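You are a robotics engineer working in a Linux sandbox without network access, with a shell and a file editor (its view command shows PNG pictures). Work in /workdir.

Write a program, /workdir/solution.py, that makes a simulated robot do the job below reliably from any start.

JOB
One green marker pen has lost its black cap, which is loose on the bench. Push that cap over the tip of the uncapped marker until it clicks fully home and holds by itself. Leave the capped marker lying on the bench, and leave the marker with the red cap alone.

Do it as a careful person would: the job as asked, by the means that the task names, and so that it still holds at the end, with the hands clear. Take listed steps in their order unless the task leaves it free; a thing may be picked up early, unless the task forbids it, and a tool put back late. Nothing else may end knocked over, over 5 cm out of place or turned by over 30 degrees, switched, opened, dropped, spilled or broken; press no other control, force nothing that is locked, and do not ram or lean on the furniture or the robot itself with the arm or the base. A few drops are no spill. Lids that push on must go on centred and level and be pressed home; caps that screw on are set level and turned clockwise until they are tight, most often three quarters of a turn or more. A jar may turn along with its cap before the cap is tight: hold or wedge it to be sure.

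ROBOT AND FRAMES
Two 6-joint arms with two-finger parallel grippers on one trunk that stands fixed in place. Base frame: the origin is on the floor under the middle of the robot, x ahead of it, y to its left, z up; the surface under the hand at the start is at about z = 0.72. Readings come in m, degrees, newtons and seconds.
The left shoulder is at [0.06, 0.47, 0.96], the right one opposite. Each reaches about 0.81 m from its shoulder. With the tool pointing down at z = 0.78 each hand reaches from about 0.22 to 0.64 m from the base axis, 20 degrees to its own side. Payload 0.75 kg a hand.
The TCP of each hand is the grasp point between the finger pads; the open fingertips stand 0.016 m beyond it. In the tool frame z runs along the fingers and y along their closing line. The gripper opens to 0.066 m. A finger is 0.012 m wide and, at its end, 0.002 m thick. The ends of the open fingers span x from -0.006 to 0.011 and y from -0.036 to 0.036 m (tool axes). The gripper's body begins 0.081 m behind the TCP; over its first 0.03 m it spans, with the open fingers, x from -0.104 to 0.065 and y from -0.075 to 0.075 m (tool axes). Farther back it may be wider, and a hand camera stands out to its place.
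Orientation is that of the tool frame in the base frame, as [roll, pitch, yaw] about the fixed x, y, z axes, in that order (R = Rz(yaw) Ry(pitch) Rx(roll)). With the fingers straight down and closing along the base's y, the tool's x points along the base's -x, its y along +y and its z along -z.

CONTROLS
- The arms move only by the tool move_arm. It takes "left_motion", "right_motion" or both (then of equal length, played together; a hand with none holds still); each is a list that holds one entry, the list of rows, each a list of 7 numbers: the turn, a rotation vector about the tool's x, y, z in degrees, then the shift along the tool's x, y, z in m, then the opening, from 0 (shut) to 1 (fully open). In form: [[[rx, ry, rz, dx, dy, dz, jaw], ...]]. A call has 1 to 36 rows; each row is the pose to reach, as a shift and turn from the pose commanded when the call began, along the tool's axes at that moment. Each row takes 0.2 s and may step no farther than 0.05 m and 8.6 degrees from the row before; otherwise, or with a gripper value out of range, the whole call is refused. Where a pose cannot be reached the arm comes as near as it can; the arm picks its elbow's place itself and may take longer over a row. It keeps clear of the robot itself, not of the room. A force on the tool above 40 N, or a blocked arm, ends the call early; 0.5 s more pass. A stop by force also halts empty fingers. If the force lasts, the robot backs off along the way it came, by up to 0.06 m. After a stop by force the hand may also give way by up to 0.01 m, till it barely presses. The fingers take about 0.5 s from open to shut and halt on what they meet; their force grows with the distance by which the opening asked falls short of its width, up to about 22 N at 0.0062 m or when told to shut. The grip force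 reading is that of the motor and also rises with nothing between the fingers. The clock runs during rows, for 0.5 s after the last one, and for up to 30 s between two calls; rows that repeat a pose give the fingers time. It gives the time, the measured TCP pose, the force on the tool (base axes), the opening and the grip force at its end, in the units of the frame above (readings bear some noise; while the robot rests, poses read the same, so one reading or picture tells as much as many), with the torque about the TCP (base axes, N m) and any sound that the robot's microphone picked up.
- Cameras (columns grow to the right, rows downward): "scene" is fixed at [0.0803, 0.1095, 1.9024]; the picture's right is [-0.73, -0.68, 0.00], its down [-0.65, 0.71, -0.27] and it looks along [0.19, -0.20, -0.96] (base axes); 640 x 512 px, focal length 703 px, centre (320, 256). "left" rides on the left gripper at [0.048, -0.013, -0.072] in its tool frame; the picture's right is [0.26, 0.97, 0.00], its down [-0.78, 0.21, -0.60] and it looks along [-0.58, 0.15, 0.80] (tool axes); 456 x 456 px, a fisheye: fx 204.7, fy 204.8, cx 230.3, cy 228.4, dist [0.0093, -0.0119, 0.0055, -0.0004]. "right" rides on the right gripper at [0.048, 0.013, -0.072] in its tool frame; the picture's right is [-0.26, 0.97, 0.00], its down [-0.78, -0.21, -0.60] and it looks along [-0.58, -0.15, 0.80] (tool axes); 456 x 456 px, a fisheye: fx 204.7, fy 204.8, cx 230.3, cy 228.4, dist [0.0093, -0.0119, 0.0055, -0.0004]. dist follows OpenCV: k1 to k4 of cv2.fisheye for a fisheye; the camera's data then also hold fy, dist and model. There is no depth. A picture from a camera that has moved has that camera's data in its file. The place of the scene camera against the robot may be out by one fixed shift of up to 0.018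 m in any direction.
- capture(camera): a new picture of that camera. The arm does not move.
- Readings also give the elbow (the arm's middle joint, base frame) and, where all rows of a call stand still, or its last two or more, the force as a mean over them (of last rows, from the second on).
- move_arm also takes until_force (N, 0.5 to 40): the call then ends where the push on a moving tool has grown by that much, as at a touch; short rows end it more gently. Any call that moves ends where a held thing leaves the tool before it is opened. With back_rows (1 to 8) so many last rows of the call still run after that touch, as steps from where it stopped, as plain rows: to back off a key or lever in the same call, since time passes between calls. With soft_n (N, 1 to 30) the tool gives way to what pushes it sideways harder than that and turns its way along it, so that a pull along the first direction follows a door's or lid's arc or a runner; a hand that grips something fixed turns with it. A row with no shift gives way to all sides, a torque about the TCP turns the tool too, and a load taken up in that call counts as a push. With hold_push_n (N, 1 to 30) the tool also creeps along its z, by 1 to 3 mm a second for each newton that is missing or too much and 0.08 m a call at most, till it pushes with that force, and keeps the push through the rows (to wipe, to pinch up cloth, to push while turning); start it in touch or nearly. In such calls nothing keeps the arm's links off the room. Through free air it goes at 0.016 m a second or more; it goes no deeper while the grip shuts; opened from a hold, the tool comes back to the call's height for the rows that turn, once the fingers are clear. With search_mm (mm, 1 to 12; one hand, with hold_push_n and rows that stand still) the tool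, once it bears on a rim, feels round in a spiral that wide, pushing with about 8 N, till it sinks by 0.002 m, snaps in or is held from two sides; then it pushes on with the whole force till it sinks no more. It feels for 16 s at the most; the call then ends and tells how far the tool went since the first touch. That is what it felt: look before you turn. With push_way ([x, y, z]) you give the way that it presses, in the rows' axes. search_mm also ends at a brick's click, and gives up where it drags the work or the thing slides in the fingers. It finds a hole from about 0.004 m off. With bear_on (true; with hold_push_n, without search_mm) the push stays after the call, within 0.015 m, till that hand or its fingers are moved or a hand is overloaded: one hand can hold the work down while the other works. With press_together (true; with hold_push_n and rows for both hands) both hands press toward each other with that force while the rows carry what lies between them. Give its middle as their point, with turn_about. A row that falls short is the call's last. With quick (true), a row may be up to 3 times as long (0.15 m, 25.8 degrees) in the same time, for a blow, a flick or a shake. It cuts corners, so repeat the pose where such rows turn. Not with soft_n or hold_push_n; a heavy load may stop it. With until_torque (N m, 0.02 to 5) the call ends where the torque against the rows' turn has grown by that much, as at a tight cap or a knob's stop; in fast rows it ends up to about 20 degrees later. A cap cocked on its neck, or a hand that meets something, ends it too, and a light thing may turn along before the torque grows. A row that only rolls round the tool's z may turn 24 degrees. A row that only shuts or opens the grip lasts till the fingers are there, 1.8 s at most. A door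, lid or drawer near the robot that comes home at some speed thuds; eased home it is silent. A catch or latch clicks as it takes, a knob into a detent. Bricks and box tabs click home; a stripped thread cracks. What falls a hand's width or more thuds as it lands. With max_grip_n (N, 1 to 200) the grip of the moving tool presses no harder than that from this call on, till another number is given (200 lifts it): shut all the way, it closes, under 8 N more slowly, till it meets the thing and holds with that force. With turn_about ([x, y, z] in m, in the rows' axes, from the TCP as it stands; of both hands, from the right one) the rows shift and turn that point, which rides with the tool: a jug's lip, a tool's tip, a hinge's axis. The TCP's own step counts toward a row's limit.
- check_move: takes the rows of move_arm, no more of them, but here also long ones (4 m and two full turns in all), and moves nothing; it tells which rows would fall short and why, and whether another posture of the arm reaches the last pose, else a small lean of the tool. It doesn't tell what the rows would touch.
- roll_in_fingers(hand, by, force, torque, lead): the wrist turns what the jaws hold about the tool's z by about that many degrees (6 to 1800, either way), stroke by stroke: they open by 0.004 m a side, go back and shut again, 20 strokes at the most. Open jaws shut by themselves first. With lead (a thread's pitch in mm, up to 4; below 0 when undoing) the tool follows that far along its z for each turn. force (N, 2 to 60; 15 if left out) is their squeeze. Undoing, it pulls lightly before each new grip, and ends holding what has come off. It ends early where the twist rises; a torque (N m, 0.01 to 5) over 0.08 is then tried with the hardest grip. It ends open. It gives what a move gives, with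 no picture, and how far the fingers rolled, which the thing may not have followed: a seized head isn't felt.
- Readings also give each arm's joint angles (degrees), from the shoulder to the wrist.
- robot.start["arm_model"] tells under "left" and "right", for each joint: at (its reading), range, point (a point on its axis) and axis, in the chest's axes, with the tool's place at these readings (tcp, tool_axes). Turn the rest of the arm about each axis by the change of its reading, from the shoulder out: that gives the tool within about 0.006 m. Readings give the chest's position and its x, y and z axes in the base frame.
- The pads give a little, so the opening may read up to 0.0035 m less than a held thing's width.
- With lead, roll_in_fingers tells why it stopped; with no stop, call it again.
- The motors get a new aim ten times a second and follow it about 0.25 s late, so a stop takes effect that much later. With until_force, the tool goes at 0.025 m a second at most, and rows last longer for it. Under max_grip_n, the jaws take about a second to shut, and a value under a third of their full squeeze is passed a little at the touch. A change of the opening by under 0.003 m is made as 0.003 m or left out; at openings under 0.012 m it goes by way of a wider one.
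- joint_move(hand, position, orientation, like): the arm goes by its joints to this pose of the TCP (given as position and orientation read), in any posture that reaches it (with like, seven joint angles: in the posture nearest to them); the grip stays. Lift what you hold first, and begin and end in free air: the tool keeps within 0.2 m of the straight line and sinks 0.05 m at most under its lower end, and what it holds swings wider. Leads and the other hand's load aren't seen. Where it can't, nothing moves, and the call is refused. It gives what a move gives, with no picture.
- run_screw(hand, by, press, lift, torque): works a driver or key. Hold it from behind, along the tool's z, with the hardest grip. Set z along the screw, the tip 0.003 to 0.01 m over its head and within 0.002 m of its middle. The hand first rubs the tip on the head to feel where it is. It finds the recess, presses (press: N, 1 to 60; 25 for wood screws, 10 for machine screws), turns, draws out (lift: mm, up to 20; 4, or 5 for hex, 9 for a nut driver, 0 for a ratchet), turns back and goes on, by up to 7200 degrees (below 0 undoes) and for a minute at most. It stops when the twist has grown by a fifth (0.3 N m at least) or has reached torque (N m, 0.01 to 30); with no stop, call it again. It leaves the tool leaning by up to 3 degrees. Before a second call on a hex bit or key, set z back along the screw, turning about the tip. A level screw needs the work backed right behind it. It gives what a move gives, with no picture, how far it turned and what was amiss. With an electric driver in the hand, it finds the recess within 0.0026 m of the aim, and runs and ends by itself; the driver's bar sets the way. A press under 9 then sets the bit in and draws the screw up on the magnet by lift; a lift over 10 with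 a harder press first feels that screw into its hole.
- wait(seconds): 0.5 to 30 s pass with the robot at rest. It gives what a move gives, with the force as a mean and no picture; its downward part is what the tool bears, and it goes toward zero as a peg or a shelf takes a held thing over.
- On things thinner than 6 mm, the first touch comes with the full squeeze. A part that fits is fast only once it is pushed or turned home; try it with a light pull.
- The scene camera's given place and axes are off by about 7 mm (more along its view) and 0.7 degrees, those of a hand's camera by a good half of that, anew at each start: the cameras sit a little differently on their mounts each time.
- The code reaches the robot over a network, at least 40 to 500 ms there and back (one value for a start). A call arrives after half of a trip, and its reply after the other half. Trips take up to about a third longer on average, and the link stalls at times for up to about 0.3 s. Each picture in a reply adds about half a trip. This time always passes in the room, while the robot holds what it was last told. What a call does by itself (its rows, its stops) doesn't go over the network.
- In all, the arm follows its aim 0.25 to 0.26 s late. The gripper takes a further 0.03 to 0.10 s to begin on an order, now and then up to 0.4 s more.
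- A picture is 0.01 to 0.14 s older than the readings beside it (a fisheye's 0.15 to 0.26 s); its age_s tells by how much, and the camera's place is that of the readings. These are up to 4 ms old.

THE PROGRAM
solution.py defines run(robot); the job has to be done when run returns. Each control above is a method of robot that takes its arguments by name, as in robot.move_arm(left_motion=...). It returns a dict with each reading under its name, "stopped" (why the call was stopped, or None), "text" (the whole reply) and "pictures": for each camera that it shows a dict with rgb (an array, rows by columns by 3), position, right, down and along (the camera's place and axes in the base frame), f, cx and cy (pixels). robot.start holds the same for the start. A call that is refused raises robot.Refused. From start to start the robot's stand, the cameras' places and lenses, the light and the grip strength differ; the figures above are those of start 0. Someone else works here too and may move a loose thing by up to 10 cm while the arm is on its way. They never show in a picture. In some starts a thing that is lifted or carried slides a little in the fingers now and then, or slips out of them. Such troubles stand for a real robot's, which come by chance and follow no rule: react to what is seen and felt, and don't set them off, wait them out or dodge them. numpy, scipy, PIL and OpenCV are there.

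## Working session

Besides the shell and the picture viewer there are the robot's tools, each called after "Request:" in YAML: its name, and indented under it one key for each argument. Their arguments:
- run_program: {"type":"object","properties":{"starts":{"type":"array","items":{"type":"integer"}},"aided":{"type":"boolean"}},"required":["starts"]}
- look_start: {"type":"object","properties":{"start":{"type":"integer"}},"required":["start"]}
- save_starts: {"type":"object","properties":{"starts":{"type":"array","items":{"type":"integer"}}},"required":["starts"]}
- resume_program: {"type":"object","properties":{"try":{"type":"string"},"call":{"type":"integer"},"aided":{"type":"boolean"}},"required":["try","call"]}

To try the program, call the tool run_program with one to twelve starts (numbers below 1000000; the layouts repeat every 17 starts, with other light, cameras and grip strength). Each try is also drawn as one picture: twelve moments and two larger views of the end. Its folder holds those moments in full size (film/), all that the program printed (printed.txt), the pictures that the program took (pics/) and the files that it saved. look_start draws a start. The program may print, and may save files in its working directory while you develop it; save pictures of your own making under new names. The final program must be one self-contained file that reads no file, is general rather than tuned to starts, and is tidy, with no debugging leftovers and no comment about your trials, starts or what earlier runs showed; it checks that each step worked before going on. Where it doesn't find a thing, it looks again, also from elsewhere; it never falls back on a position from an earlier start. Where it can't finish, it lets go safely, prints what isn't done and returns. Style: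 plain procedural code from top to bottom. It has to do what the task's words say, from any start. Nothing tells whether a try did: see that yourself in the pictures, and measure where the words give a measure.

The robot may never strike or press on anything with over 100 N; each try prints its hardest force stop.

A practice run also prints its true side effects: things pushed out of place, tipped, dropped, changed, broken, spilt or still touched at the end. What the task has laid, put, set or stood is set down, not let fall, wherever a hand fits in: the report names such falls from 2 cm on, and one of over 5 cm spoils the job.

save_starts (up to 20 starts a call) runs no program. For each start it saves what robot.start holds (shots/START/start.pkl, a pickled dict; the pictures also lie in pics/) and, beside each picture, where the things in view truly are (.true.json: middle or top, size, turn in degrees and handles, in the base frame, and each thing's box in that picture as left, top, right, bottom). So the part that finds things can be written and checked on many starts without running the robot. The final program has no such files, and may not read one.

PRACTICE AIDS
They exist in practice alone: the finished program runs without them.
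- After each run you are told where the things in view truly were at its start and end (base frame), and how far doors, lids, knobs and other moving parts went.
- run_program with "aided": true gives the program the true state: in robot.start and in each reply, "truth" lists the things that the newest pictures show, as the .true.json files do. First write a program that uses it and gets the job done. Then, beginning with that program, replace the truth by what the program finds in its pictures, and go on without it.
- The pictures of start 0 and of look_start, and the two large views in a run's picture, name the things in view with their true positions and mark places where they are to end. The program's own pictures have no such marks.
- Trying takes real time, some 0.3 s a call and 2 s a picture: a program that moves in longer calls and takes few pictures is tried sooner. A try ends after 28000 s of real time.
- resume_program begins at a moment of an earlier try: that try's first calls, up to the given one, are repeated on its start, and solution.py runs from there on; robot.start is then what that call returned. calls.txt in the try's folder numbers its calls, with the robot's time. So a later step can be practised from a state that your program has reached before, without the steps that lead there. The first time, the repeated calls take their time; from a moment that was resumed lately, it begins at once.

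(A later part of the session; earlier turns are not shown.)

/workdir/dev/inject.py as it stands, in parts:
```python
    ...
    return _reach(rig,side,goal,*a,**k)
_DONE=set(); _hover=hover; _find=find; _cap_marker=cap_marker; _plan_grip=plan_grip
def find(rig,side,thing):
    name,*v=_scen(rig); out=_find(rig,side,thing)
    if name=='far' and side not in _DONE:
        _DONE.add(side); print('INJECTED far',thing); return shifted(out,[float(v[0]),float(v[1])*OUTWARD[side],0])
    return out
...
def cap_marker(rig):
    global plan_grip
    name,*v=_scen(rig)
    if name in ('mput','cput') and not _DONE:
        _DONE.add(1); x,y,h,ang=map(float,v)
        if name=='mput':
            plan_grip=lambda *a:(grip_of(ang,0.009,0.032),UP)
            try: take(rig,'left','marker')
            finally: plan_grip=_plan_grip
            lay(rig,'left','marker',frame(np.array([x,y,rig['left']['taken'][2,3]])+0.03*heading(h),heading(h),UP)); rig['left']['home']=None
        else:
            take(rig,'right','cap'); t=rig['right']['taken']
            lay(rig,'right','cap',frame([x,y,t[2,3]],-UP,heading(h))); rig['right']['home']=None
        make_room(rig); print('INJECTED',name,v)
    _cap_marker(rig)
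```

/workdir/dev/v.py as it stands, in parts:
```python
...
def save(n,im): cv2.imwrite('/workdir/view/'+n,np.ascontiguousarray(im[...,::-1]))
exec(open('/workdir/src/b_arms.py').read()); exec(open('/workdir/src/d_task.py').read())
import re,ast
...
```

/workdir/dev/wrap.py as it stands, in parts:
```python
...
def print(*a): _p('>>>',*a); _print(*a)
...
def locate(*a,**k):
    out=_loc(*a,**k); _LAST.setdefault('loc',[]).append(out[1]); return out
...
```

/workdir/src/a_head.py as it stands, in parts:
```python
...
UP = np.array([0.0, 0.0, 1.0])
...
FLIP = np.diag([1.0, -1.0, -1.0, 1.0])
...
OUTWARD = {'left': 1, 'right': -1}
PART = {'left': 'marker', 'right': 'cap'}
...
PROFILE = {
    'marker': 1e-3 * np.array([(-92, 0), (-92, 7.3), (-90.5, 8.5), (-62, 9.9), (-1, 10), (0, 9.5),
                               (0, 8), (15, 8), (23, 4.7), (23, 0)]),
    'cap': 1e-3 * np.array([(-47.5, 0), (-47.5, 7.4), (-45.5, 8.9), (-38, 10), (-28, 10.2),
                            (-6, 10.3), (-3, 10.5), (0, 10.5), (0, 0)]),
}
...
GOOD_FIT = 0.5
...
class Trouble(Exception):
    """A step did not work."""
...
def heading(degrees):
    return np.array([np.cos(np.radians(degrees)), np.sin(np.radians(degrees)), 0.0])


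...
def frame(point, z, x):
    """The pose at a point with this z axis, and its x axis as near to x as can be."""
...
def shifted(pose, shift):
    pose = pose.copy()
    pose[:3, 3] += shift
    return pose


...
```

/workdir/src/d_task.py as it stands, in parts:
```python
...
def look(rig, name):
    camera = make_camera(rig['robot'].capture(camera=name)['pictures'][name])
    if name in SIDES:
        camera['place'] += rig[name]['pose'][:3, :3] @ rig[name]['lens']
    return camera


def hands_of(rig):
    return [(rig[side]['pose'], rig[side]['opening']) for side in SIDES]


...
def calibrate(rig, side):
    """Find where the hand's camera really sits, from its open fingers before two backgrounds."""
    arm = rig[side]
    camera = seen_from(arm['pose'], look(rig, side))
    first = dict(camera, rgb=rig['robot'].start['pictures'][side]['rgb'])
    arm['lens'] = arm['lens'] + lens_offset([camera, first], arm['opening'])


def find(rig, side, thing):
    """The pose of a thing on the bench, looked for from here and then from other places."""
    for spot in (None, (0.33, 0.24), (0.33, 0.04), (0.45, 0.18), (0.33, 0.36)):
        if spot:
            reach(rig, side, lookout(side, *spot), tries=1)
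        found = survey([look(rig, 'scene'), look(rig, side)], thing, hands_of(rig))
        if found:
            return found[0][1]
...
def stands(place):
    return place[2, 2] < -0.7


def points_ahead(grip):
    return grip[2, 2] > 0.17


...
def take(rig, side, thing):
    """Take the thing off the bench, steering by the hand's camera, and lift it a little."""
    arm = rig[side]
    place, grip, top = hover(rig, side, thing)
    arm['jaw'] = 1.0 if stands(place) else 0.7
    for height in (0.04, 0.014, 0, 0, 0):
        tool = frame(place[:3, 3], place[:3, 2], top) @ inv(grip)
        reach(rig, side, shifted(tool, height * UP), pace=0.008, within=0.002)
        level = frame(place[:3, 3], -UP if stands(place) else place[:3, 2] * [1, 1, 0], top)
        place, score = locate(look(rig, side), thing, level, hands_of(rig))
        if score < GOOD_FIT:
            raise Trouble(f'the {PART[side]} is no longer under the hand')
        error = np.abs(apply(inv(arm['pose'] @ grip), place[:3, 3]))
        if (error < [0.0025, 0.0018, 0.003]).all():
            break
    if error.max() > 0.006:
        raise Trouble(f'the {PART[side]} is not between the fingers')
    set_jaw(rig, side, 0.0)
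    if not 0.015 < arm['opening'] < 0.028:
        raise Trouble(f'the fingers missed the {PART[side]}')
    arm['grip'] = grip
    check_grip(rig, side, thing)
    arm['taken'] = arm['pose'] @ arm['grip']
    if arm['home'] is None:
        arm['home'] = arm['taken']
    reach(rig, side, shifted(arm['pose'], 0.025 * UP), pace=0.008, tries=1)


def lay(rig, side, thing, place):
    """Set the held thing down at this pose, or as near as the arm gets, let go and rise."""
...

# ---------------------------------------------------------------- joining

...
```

```bash
cd /workdir && time python dev/surveys.py cap 015 016 019 020 > /tmp/s2.txt; python - <<'EOF'
import re
L=open('/tmp/s2.txt').read().split('\n')[:-1]
print(len(L))
for l in L:
    m=re.search(r'cap ([\d.]+) \[(.*?)\] \[(.*?)\] flip ([\d.]+) far ([\d.]+)',l)
    if not m or float(m[3].split()[2])>-0.7 or float(m[4])>0.85 or float(m[5])>0.55 or float(m[1])<1.4: print(l)
EOF
```

```text
165
019_start0 27 cap 2.56 [ 0.325 -0.184  0.734] [ 0.6 -0.8  0. ] flip 0.72 far 0.28 [0.325 0.273] 3.4s
019_start0 30 cap 1.88 [ 0.316 -0.19   0.727] [ 0.7 -0.8  0. ] flip 0.71 far 0.37 [0.325 0.274] 3.2s
019_start0 33 cap 1.65 [ 0.325 -0.188  0.733] [ 0.6 -0.8 -0. ] flip 0.70 far 0.43 [0.325 0.274] 3.3s
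019_start0 36 cap 1.82 [ 0.317 -0.19   0.728] [ 0.7 -0.8  0. ] flip 0.71 far 0.37 [0.325 0.274] 3.3s
019_start2 46 cap 1.31 [ 0.474 -0.187  0.732] [ 0.9 -0.4 -0. ] flip 0.80 far 0.00  2.8s
019_start2 49 cap 2.14 [ 0.458 -0.17   0.729] [ 0.9 -0.3  0. ] flip 0.53 far 0.00  3.4s
019_start2 52 cap 1.42 [ 0.423 -0.161  0.72 ] [-0.1  0.1 -1. ] flip 0.97 far 0.00  3.3s
019_start2 56 cap 1.28 [ 0.474 -0.187  0.732] [ 0.9 -0.4 -0. ] flip 0.77 far 0.00  2.9s
019_start2 59 cap 2.29 [ 0.458 -0.171  0.73 ] [ 0.9 -0.3  0. ] flip 0.77 far 0.00  3.4s
019_start2 62 cap 1.45 [ 0.459 -0.175  0.729] [ 0.9 -0.4  0.1] flip 0.86 far 0.65 [0.503 0.058] 3.4s
019_start2 65 cap 1.32 [ 0.474 -0.187  0.732] [ 0.9 -0.4 -0. ] flip 0.77 far 0.00  2.8s
019_start2 68 cap 2.25 [ 0.458 -0.17   0.729] [ 0.9 -0.3  0. ] flip 0.77 far 0.00  3.4s
019_start2 71 cap 1.36 [ 0.459 -0.175  0.728] [ 0.9 -0.3  0. ] flip 0.00 far 0.65 [0.502 0.058] 3.6s
019_start2 74 cap 1.29 [ 0.474 -0.187  0.732] [ 0.9 -0.4 -0. ] flip 0.78 far 0.00  2.7s
019_start2 77 cap 1.24 [ 0.474 -0.186  0.733] [ 0.9 -0.4 -0. ] flip 0.79 far 0.00  3.0s
019_start2 80 cap 2.16 [ 0.458 -0.171  0.731] [ 0.9 -0.4 -0. ] flip 0.52 far 0.00  3.3s
019_start2 83 cap 1.45 [ 0.459 -0.175  0.727] [ 0.9 -0.3  0.1] flip 0.00 far 0.00  3.4s
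019_start2 86 cap 2.50 [ 0.455 -0.171  0.729] [ 0.9 -0.4 -0. ] flip 0.79 far 0.00  3.5s
019_start2 89 cap 2.20 [ 0.458 -0.171  0.73 ] [ 0.9 -0.4  0. ] flip 0.51 far 0.00  3.3s
019_start2 93 cap 1.27 [ 0.474 -0.187  0.732] [ 0.9 -0.4 -0. ] flip 0.79 far 0.00  2.9s
019_start2 96 cap 2.25 [ 0.458 -0.171  0.73 ] [ 0.9 -0.4  0. ] flip 0.48 far 0.00  3.4s
019_start2 99 cap 1.46 [ 0.459 -0.175  0.729] [ 0.9 -0.3  0. ] flip 0.00 far 0.58 [0.502 0.058] 3.4s
019_start2 102 cap 1.26 [ 0.474 -0.187  0.732] [ 0.9 -0.4 -0. ] flip 0.78 far 0.00  2.9s
019_start2 105 cap 2.16 [ 0.458 -0.171  0.73 ] [ 0.9 -0.4  0. ] flip 0.79 far 0.00  3.6s
019_start2 108 cap 1.38 [ 0.459 -0.175  0.729] [ 0.9 -0.3  0. ] flip 0.00 far 0.71 [0.51  0.012] 3.4s
019_start2 112 cap 1.26 [ 0.474 -0.187  0.732] [ 0.9 -0.4 -0. ] flip 0.78 far 0.00  3.6s
019_start2 115 cap 2.05 [ 0.458 -0.171  0.73 ] [ 0.9 -0.3  0. ] flip 0.80 far 0.00  3.6s
019_start2 118 cap 1.30 [ 0.459 -0.175  0.73 ] [ 0.9 -0.3  0. ] flip 0.00 far 0.00  3.4s
019_start2 121 cap 2.28 [ 0.455 -0.171  0.728] [ 0.9 -0.4 -0. ] flip 0.79 far 0.00  4.2s
019_start2 124 cap 2.19 [ 0.458 -0.171  0.731] [ 0.9 -0.4  0. ] flip 0.52 far 0.00  3.4s
019_start2 128 cap 1.26 [ 0.474 -0.187  0.732] [ 0.9 -0.4 -0. ] flip 0.77 far 0.00  3.3s
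019_start2 131 cap 2.16 [ 0.458 -0.171  0.73 ] [ 0.9 -0.4  0. ] flip 0.78 far 0.00  3.4s
019_start2 137 cap 2.53 [ 0.456 -0.172  0.73 ] [ 0.9 -0.4 -0. ] flip 0.79 far 0.00  3.4s
019_start2 140 cap 1.40 [ 0.459 -0.175  0.728] [ 0.9 -0.4  0. ] flip 0.00 far 0.87 [ 0.206 -0.125] 4.6s
019_start2 143 cap 1.29 [ 0.474 -0.187  0.732] [ 0.9 -0.4 -0. ] flip 0.78 far 0.00  3.0s
019_start2 146 cap NONE
019_start2 149 cap 2.21 [ 0.457 -0.179  0.723] [ 0.9 -0.3  0.1] flip 0.89 far 0.00  5.0s
019_start2 162 cap 1.30 [ 0.474 -0.187  0.732] [ 0.9 -0.4 -0. ] flip 0.79 far 0.00  3.5s
019_start2 165 cap 2.15 [ 0.458 -0.171  0.73 ] [ 0.9 -0.4  0. ] flip 0.82 far 0.00  3.4s
019_start2 168 cap 1.41 [ 0.459 -0.175  0.729] [ 0.9 -0.3  0.1] flip 0.42 far 0.66 [0.509 0.012] 3.4s
019_start2 172 cap 1.30 [ 0.474 -0.187  0.732] [ 0.9 -0.4 -0. ] flip 0.77 far 0.00  3.4s
019_start2 175 cap 2.07 [ 0.458 -0.171  0.73 ] [ 0.9 -0.4  0. ] flip 0.52 far 0.00  5.2s
019_start2 178 cap 1.33 [ 0.459 -0.175  0.728] [ 0.9 -0.3  0. ] flip 0.00 far 0.74 [0.509 0.012] 4.7s
019_start2 181 cap 1.27 [ 0.474 -0.187  0.732] [ 0.9 -0.4 -0. ] flip 0.77 far 0.00  4.4s
019_start2 184 cap 2.02 [ 0.458 -0.171  0.73 ] [ 0.9 -0.4 -0. ] flip 0.53 far 0.00  4.8s
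019_start2 187 cap 0.82 [0.503 0.058 0.737] [-0.2  1.   0. ] flip 0.95 far 0.72 [ 0.522 -0.26 ] 5.2s
019_start2 190 cap 1.28 [ 0.474 -0.187  0.732] [ 0.9 -0.4 -0. ] flip 0.76 far 0.00  4.0s
019_start2 193 cap 1.25 [ 0.474 -0.187  0.732] [ 0.9 -0.4 -0. ] flip 0.76 far 0.00  2.9s
019_start2 196 cap 2.08 [ 0.458 -0.172  0.732] [ 0.9 -0.4  0. ] flip 0.52 far 0.00  5.1s
019_start2 199 cap 1.37 [ 0.423 -0.161  0.718] [-0.1  0.1 -1. ] flip 0.98 far 0.00  3.7s
019_start2 202 cap 1.30 [ 0.474 -0.187  0.732] [ 0.9 -0.4 -0. ] flip 0.79 far 0.00  3.2s
019_start2 205 cap 2.12 [ 0.458 -0.171  0.73 ] [ 0.9 -0.4  0. ] flip 0.77 far 0.00  3.7s
019_start2 208 cap 1.41 [ 0.459 -0.175  0.729] [ 0.9 -0.4  0.1] flip 0.00 far 0.65 [0.502 0.058] 5.1s
019_start2 211 cap 1.27 [ 0.474 -0.187  0.732] [ 0.9 -0.4 -0. ] flip 0.77 far 0.00  4.0s
019_start6 53 cap 2.46 [0.362 0.007 0.752] [-0.3  1.   0. ] flip 0.83 far 0.00  4.7s
019_start6 56 cap 2.51 [0.364 0.004 0.736] [-0.2  1.   0. ] flip 0.74 far 0.00  4.5s
019_start6 59 cap 2.43 [0.362 0.007 0.751] [-0.3  1.   0. ] flip 0.87 far 0.00  3.9s
020_start10 55 cap 2.44 [0.388 0.013 0.74 ] [ 0.7 -0.7 -0. ] flip 0.85 far 0.00  4.3s
020_start10 58 cap 2.38 [0.388 0.013 0.74 ] [ 0.7 -0.7 -0. ] flip 0.84 far 0.00  4.8s
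020_start10 61 cap 2.38 [0.388 0.013 0.74 ] [ 0.7 -0.7 -0. ] flip 0.87 far 0.00  4.7s
020_start10 64 cap 2.38 [0.388 0.013 0.74 ] [ 0.7 -0.7 -0. ] flip 0.84 far 0.00  4.9s
020_start10 67 cap 2.47 [0.388 0.013 0.739] [ 0.7 -0.7 -0. ] flip 0.86 far 0.00  4.4s
020_start10 70 cap 2.43 [0.387 0.013 0.74 ] [ 0.7 -0.7 -0. ] flip 0.88 far 0.00  4.8s
020_start10 73 cap 2.41 [0.387 0.013 0.74 ] [ 0.8 -0.7 -0. ] flip 0.86 far 0.00  4.2s
020_start10 76 cap 2.40 [0.387 0.013 0.74 ] [ 0.7 -0.7 -0. ] flip 0.84 far 0.00  3.4s
020_start10 79 cap 2.44 [0.388 0.014 0.739] [ 0.7 -0.7 -0. ] flip 0.85 far 0.00  3.6s
020_start2 49 cap 0.99 [ 0.471 -0.087  0.728] [ 0.5  0.9 -0. ] flip 0.83 far 0.00  3.5s
020_start2 52 cap 1.91 [ 0.448 -0.073  0.729] [0.5 0.9 0. ] flip 0.72 far 0.52 [0.498 0.059] 4.9s
020_start8 48 cap 1.89 [ 0.39  -0.062  0.728] [0. 1. 0.] flip 0.98 far 0.00  3.8s
020_start8 55 cap 1.57 [ 0.397 -0.066  0.735] [0.1 1.  0. ] flip 0.93 far 0.42 [ 0.449 -0.203] 3.8s
020_start8 59 cap NONE
020_start8 62 cap 1.93 [ 0.395 -0.059  0.718] [ 0.1  1.  -0. ] flip 0.89 far 0.00  3.8s
020_start9 28 cap 2.69 [ 0.333 -0.208  0.729] [-0.2 -1.   0. ] flip 0.80 far 0.00  4.0s
020_start9 31 cap 2.05 [ 0.332 -0.205  0.73 ] [-0.2 -1.   0. ] flip 0.71 far 0.28 [ 0.295 -0.437] 4.7s
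020_start9 45 cap 2.73 [ 0.333 -0.208  0.73 ] [-0.2 -1.   0. ] flip 0.78 far 0.00  4.4s
020_start9 48 cap 2.02 [ 0.332 -0.205  0.73 ] [-0.2 -1.   0. ] flip 0.68 far 0.00  3.8s
real	5m22.054s
user	10m30.241s
sys	0m6.787s
```

```bash
cd /workdir && python - <<'EOF'
p='/workdir/src/d_task.py'; s=open(p).read()
def rep(a,b):
    global s
    assert s.count(a)==1,(s.count(a),a); s=s.replace(a,b)
rep('''        place, score = locate(look(rig, side), thing, level, hands_of(rig))
        if score < GOOD_FIT:
''','''        camera = look(rig, side)
        place, score = locate(camera, thing, level, hands_of(rig))
        if thing == 'cap' and not stands(place):
            # From afar the two ends of a lying cap are easily confused.
            reverse = shifted(FLIP, PROFILE['cap'][0, 0] * UP)
            other = locate(camera, thing, level @ reverse, hands_of(rig))
            if other[1] > score + 0.1:
                (place, score), grip = other, grip @ reverse
        if score < GOOD_FIT:
''')
old=s[s.index("    arm = rig[side]\n    if arm['grip'] is None:\n        take(rig, side, thing)\n    if not points_ahead"):s.index("# ---------------------------------------------------------------- joining")]
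rep(old,'''    arm = rig[side]
    for _ in range(3):
        if arm['grip'] is None:
            take(rig, side, thing)
        if points_ahead(arm['grip']):
            return
        # From an awkward grip it is laid where the wrist turns freely, and taken anew.
        spot = [0.33, 0.22 * OUTWARD[side], arm['taken'][2, 3]]
        lay(rig, side, thing, frame(spot, heading(90 * OUTWARD[side]), UP))
    raise Trouble(f'the {PART[side]} cannot be gripped the right way round')


''')
open(p,'w').write(s)
p='/workdir/dev/mkinject.py'; s=open(p).read()
rep("x,y,h,ang=map(float,v)","x,y,h,ang=map(float,(v+[0])[:4])")
rep('''    if name=='far' and side not in _DONE:''','''    if len(v)==1 and v[0]=='flip' and thing=='cap' and not stands(out) and _FL[0]<2:
        _FL[0]+=1; print('INJECTED flip'); return out@shifted(FLIP,-0.0475*UP)
    if name=='far' and side not in _DONE:''')
rep("_DONE=set();","_FL=[0]; _DONE=set();")
open(p,'w').write(s)
EOF
python dev/mkinject.py 0:mput,0.36,-0.03,80,-110 3:mput,0.37,0.015,80,90 6:cput,0.43,-0.14,-90 1:cput,0.35,0.01,-90 9:cappark,flip 10:capnear 12:capnear 13:mnear 14:capon 15:ccarry && dev/build.sh dev/wrap.py dev/inject.py && echo built
```

```text
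built
```

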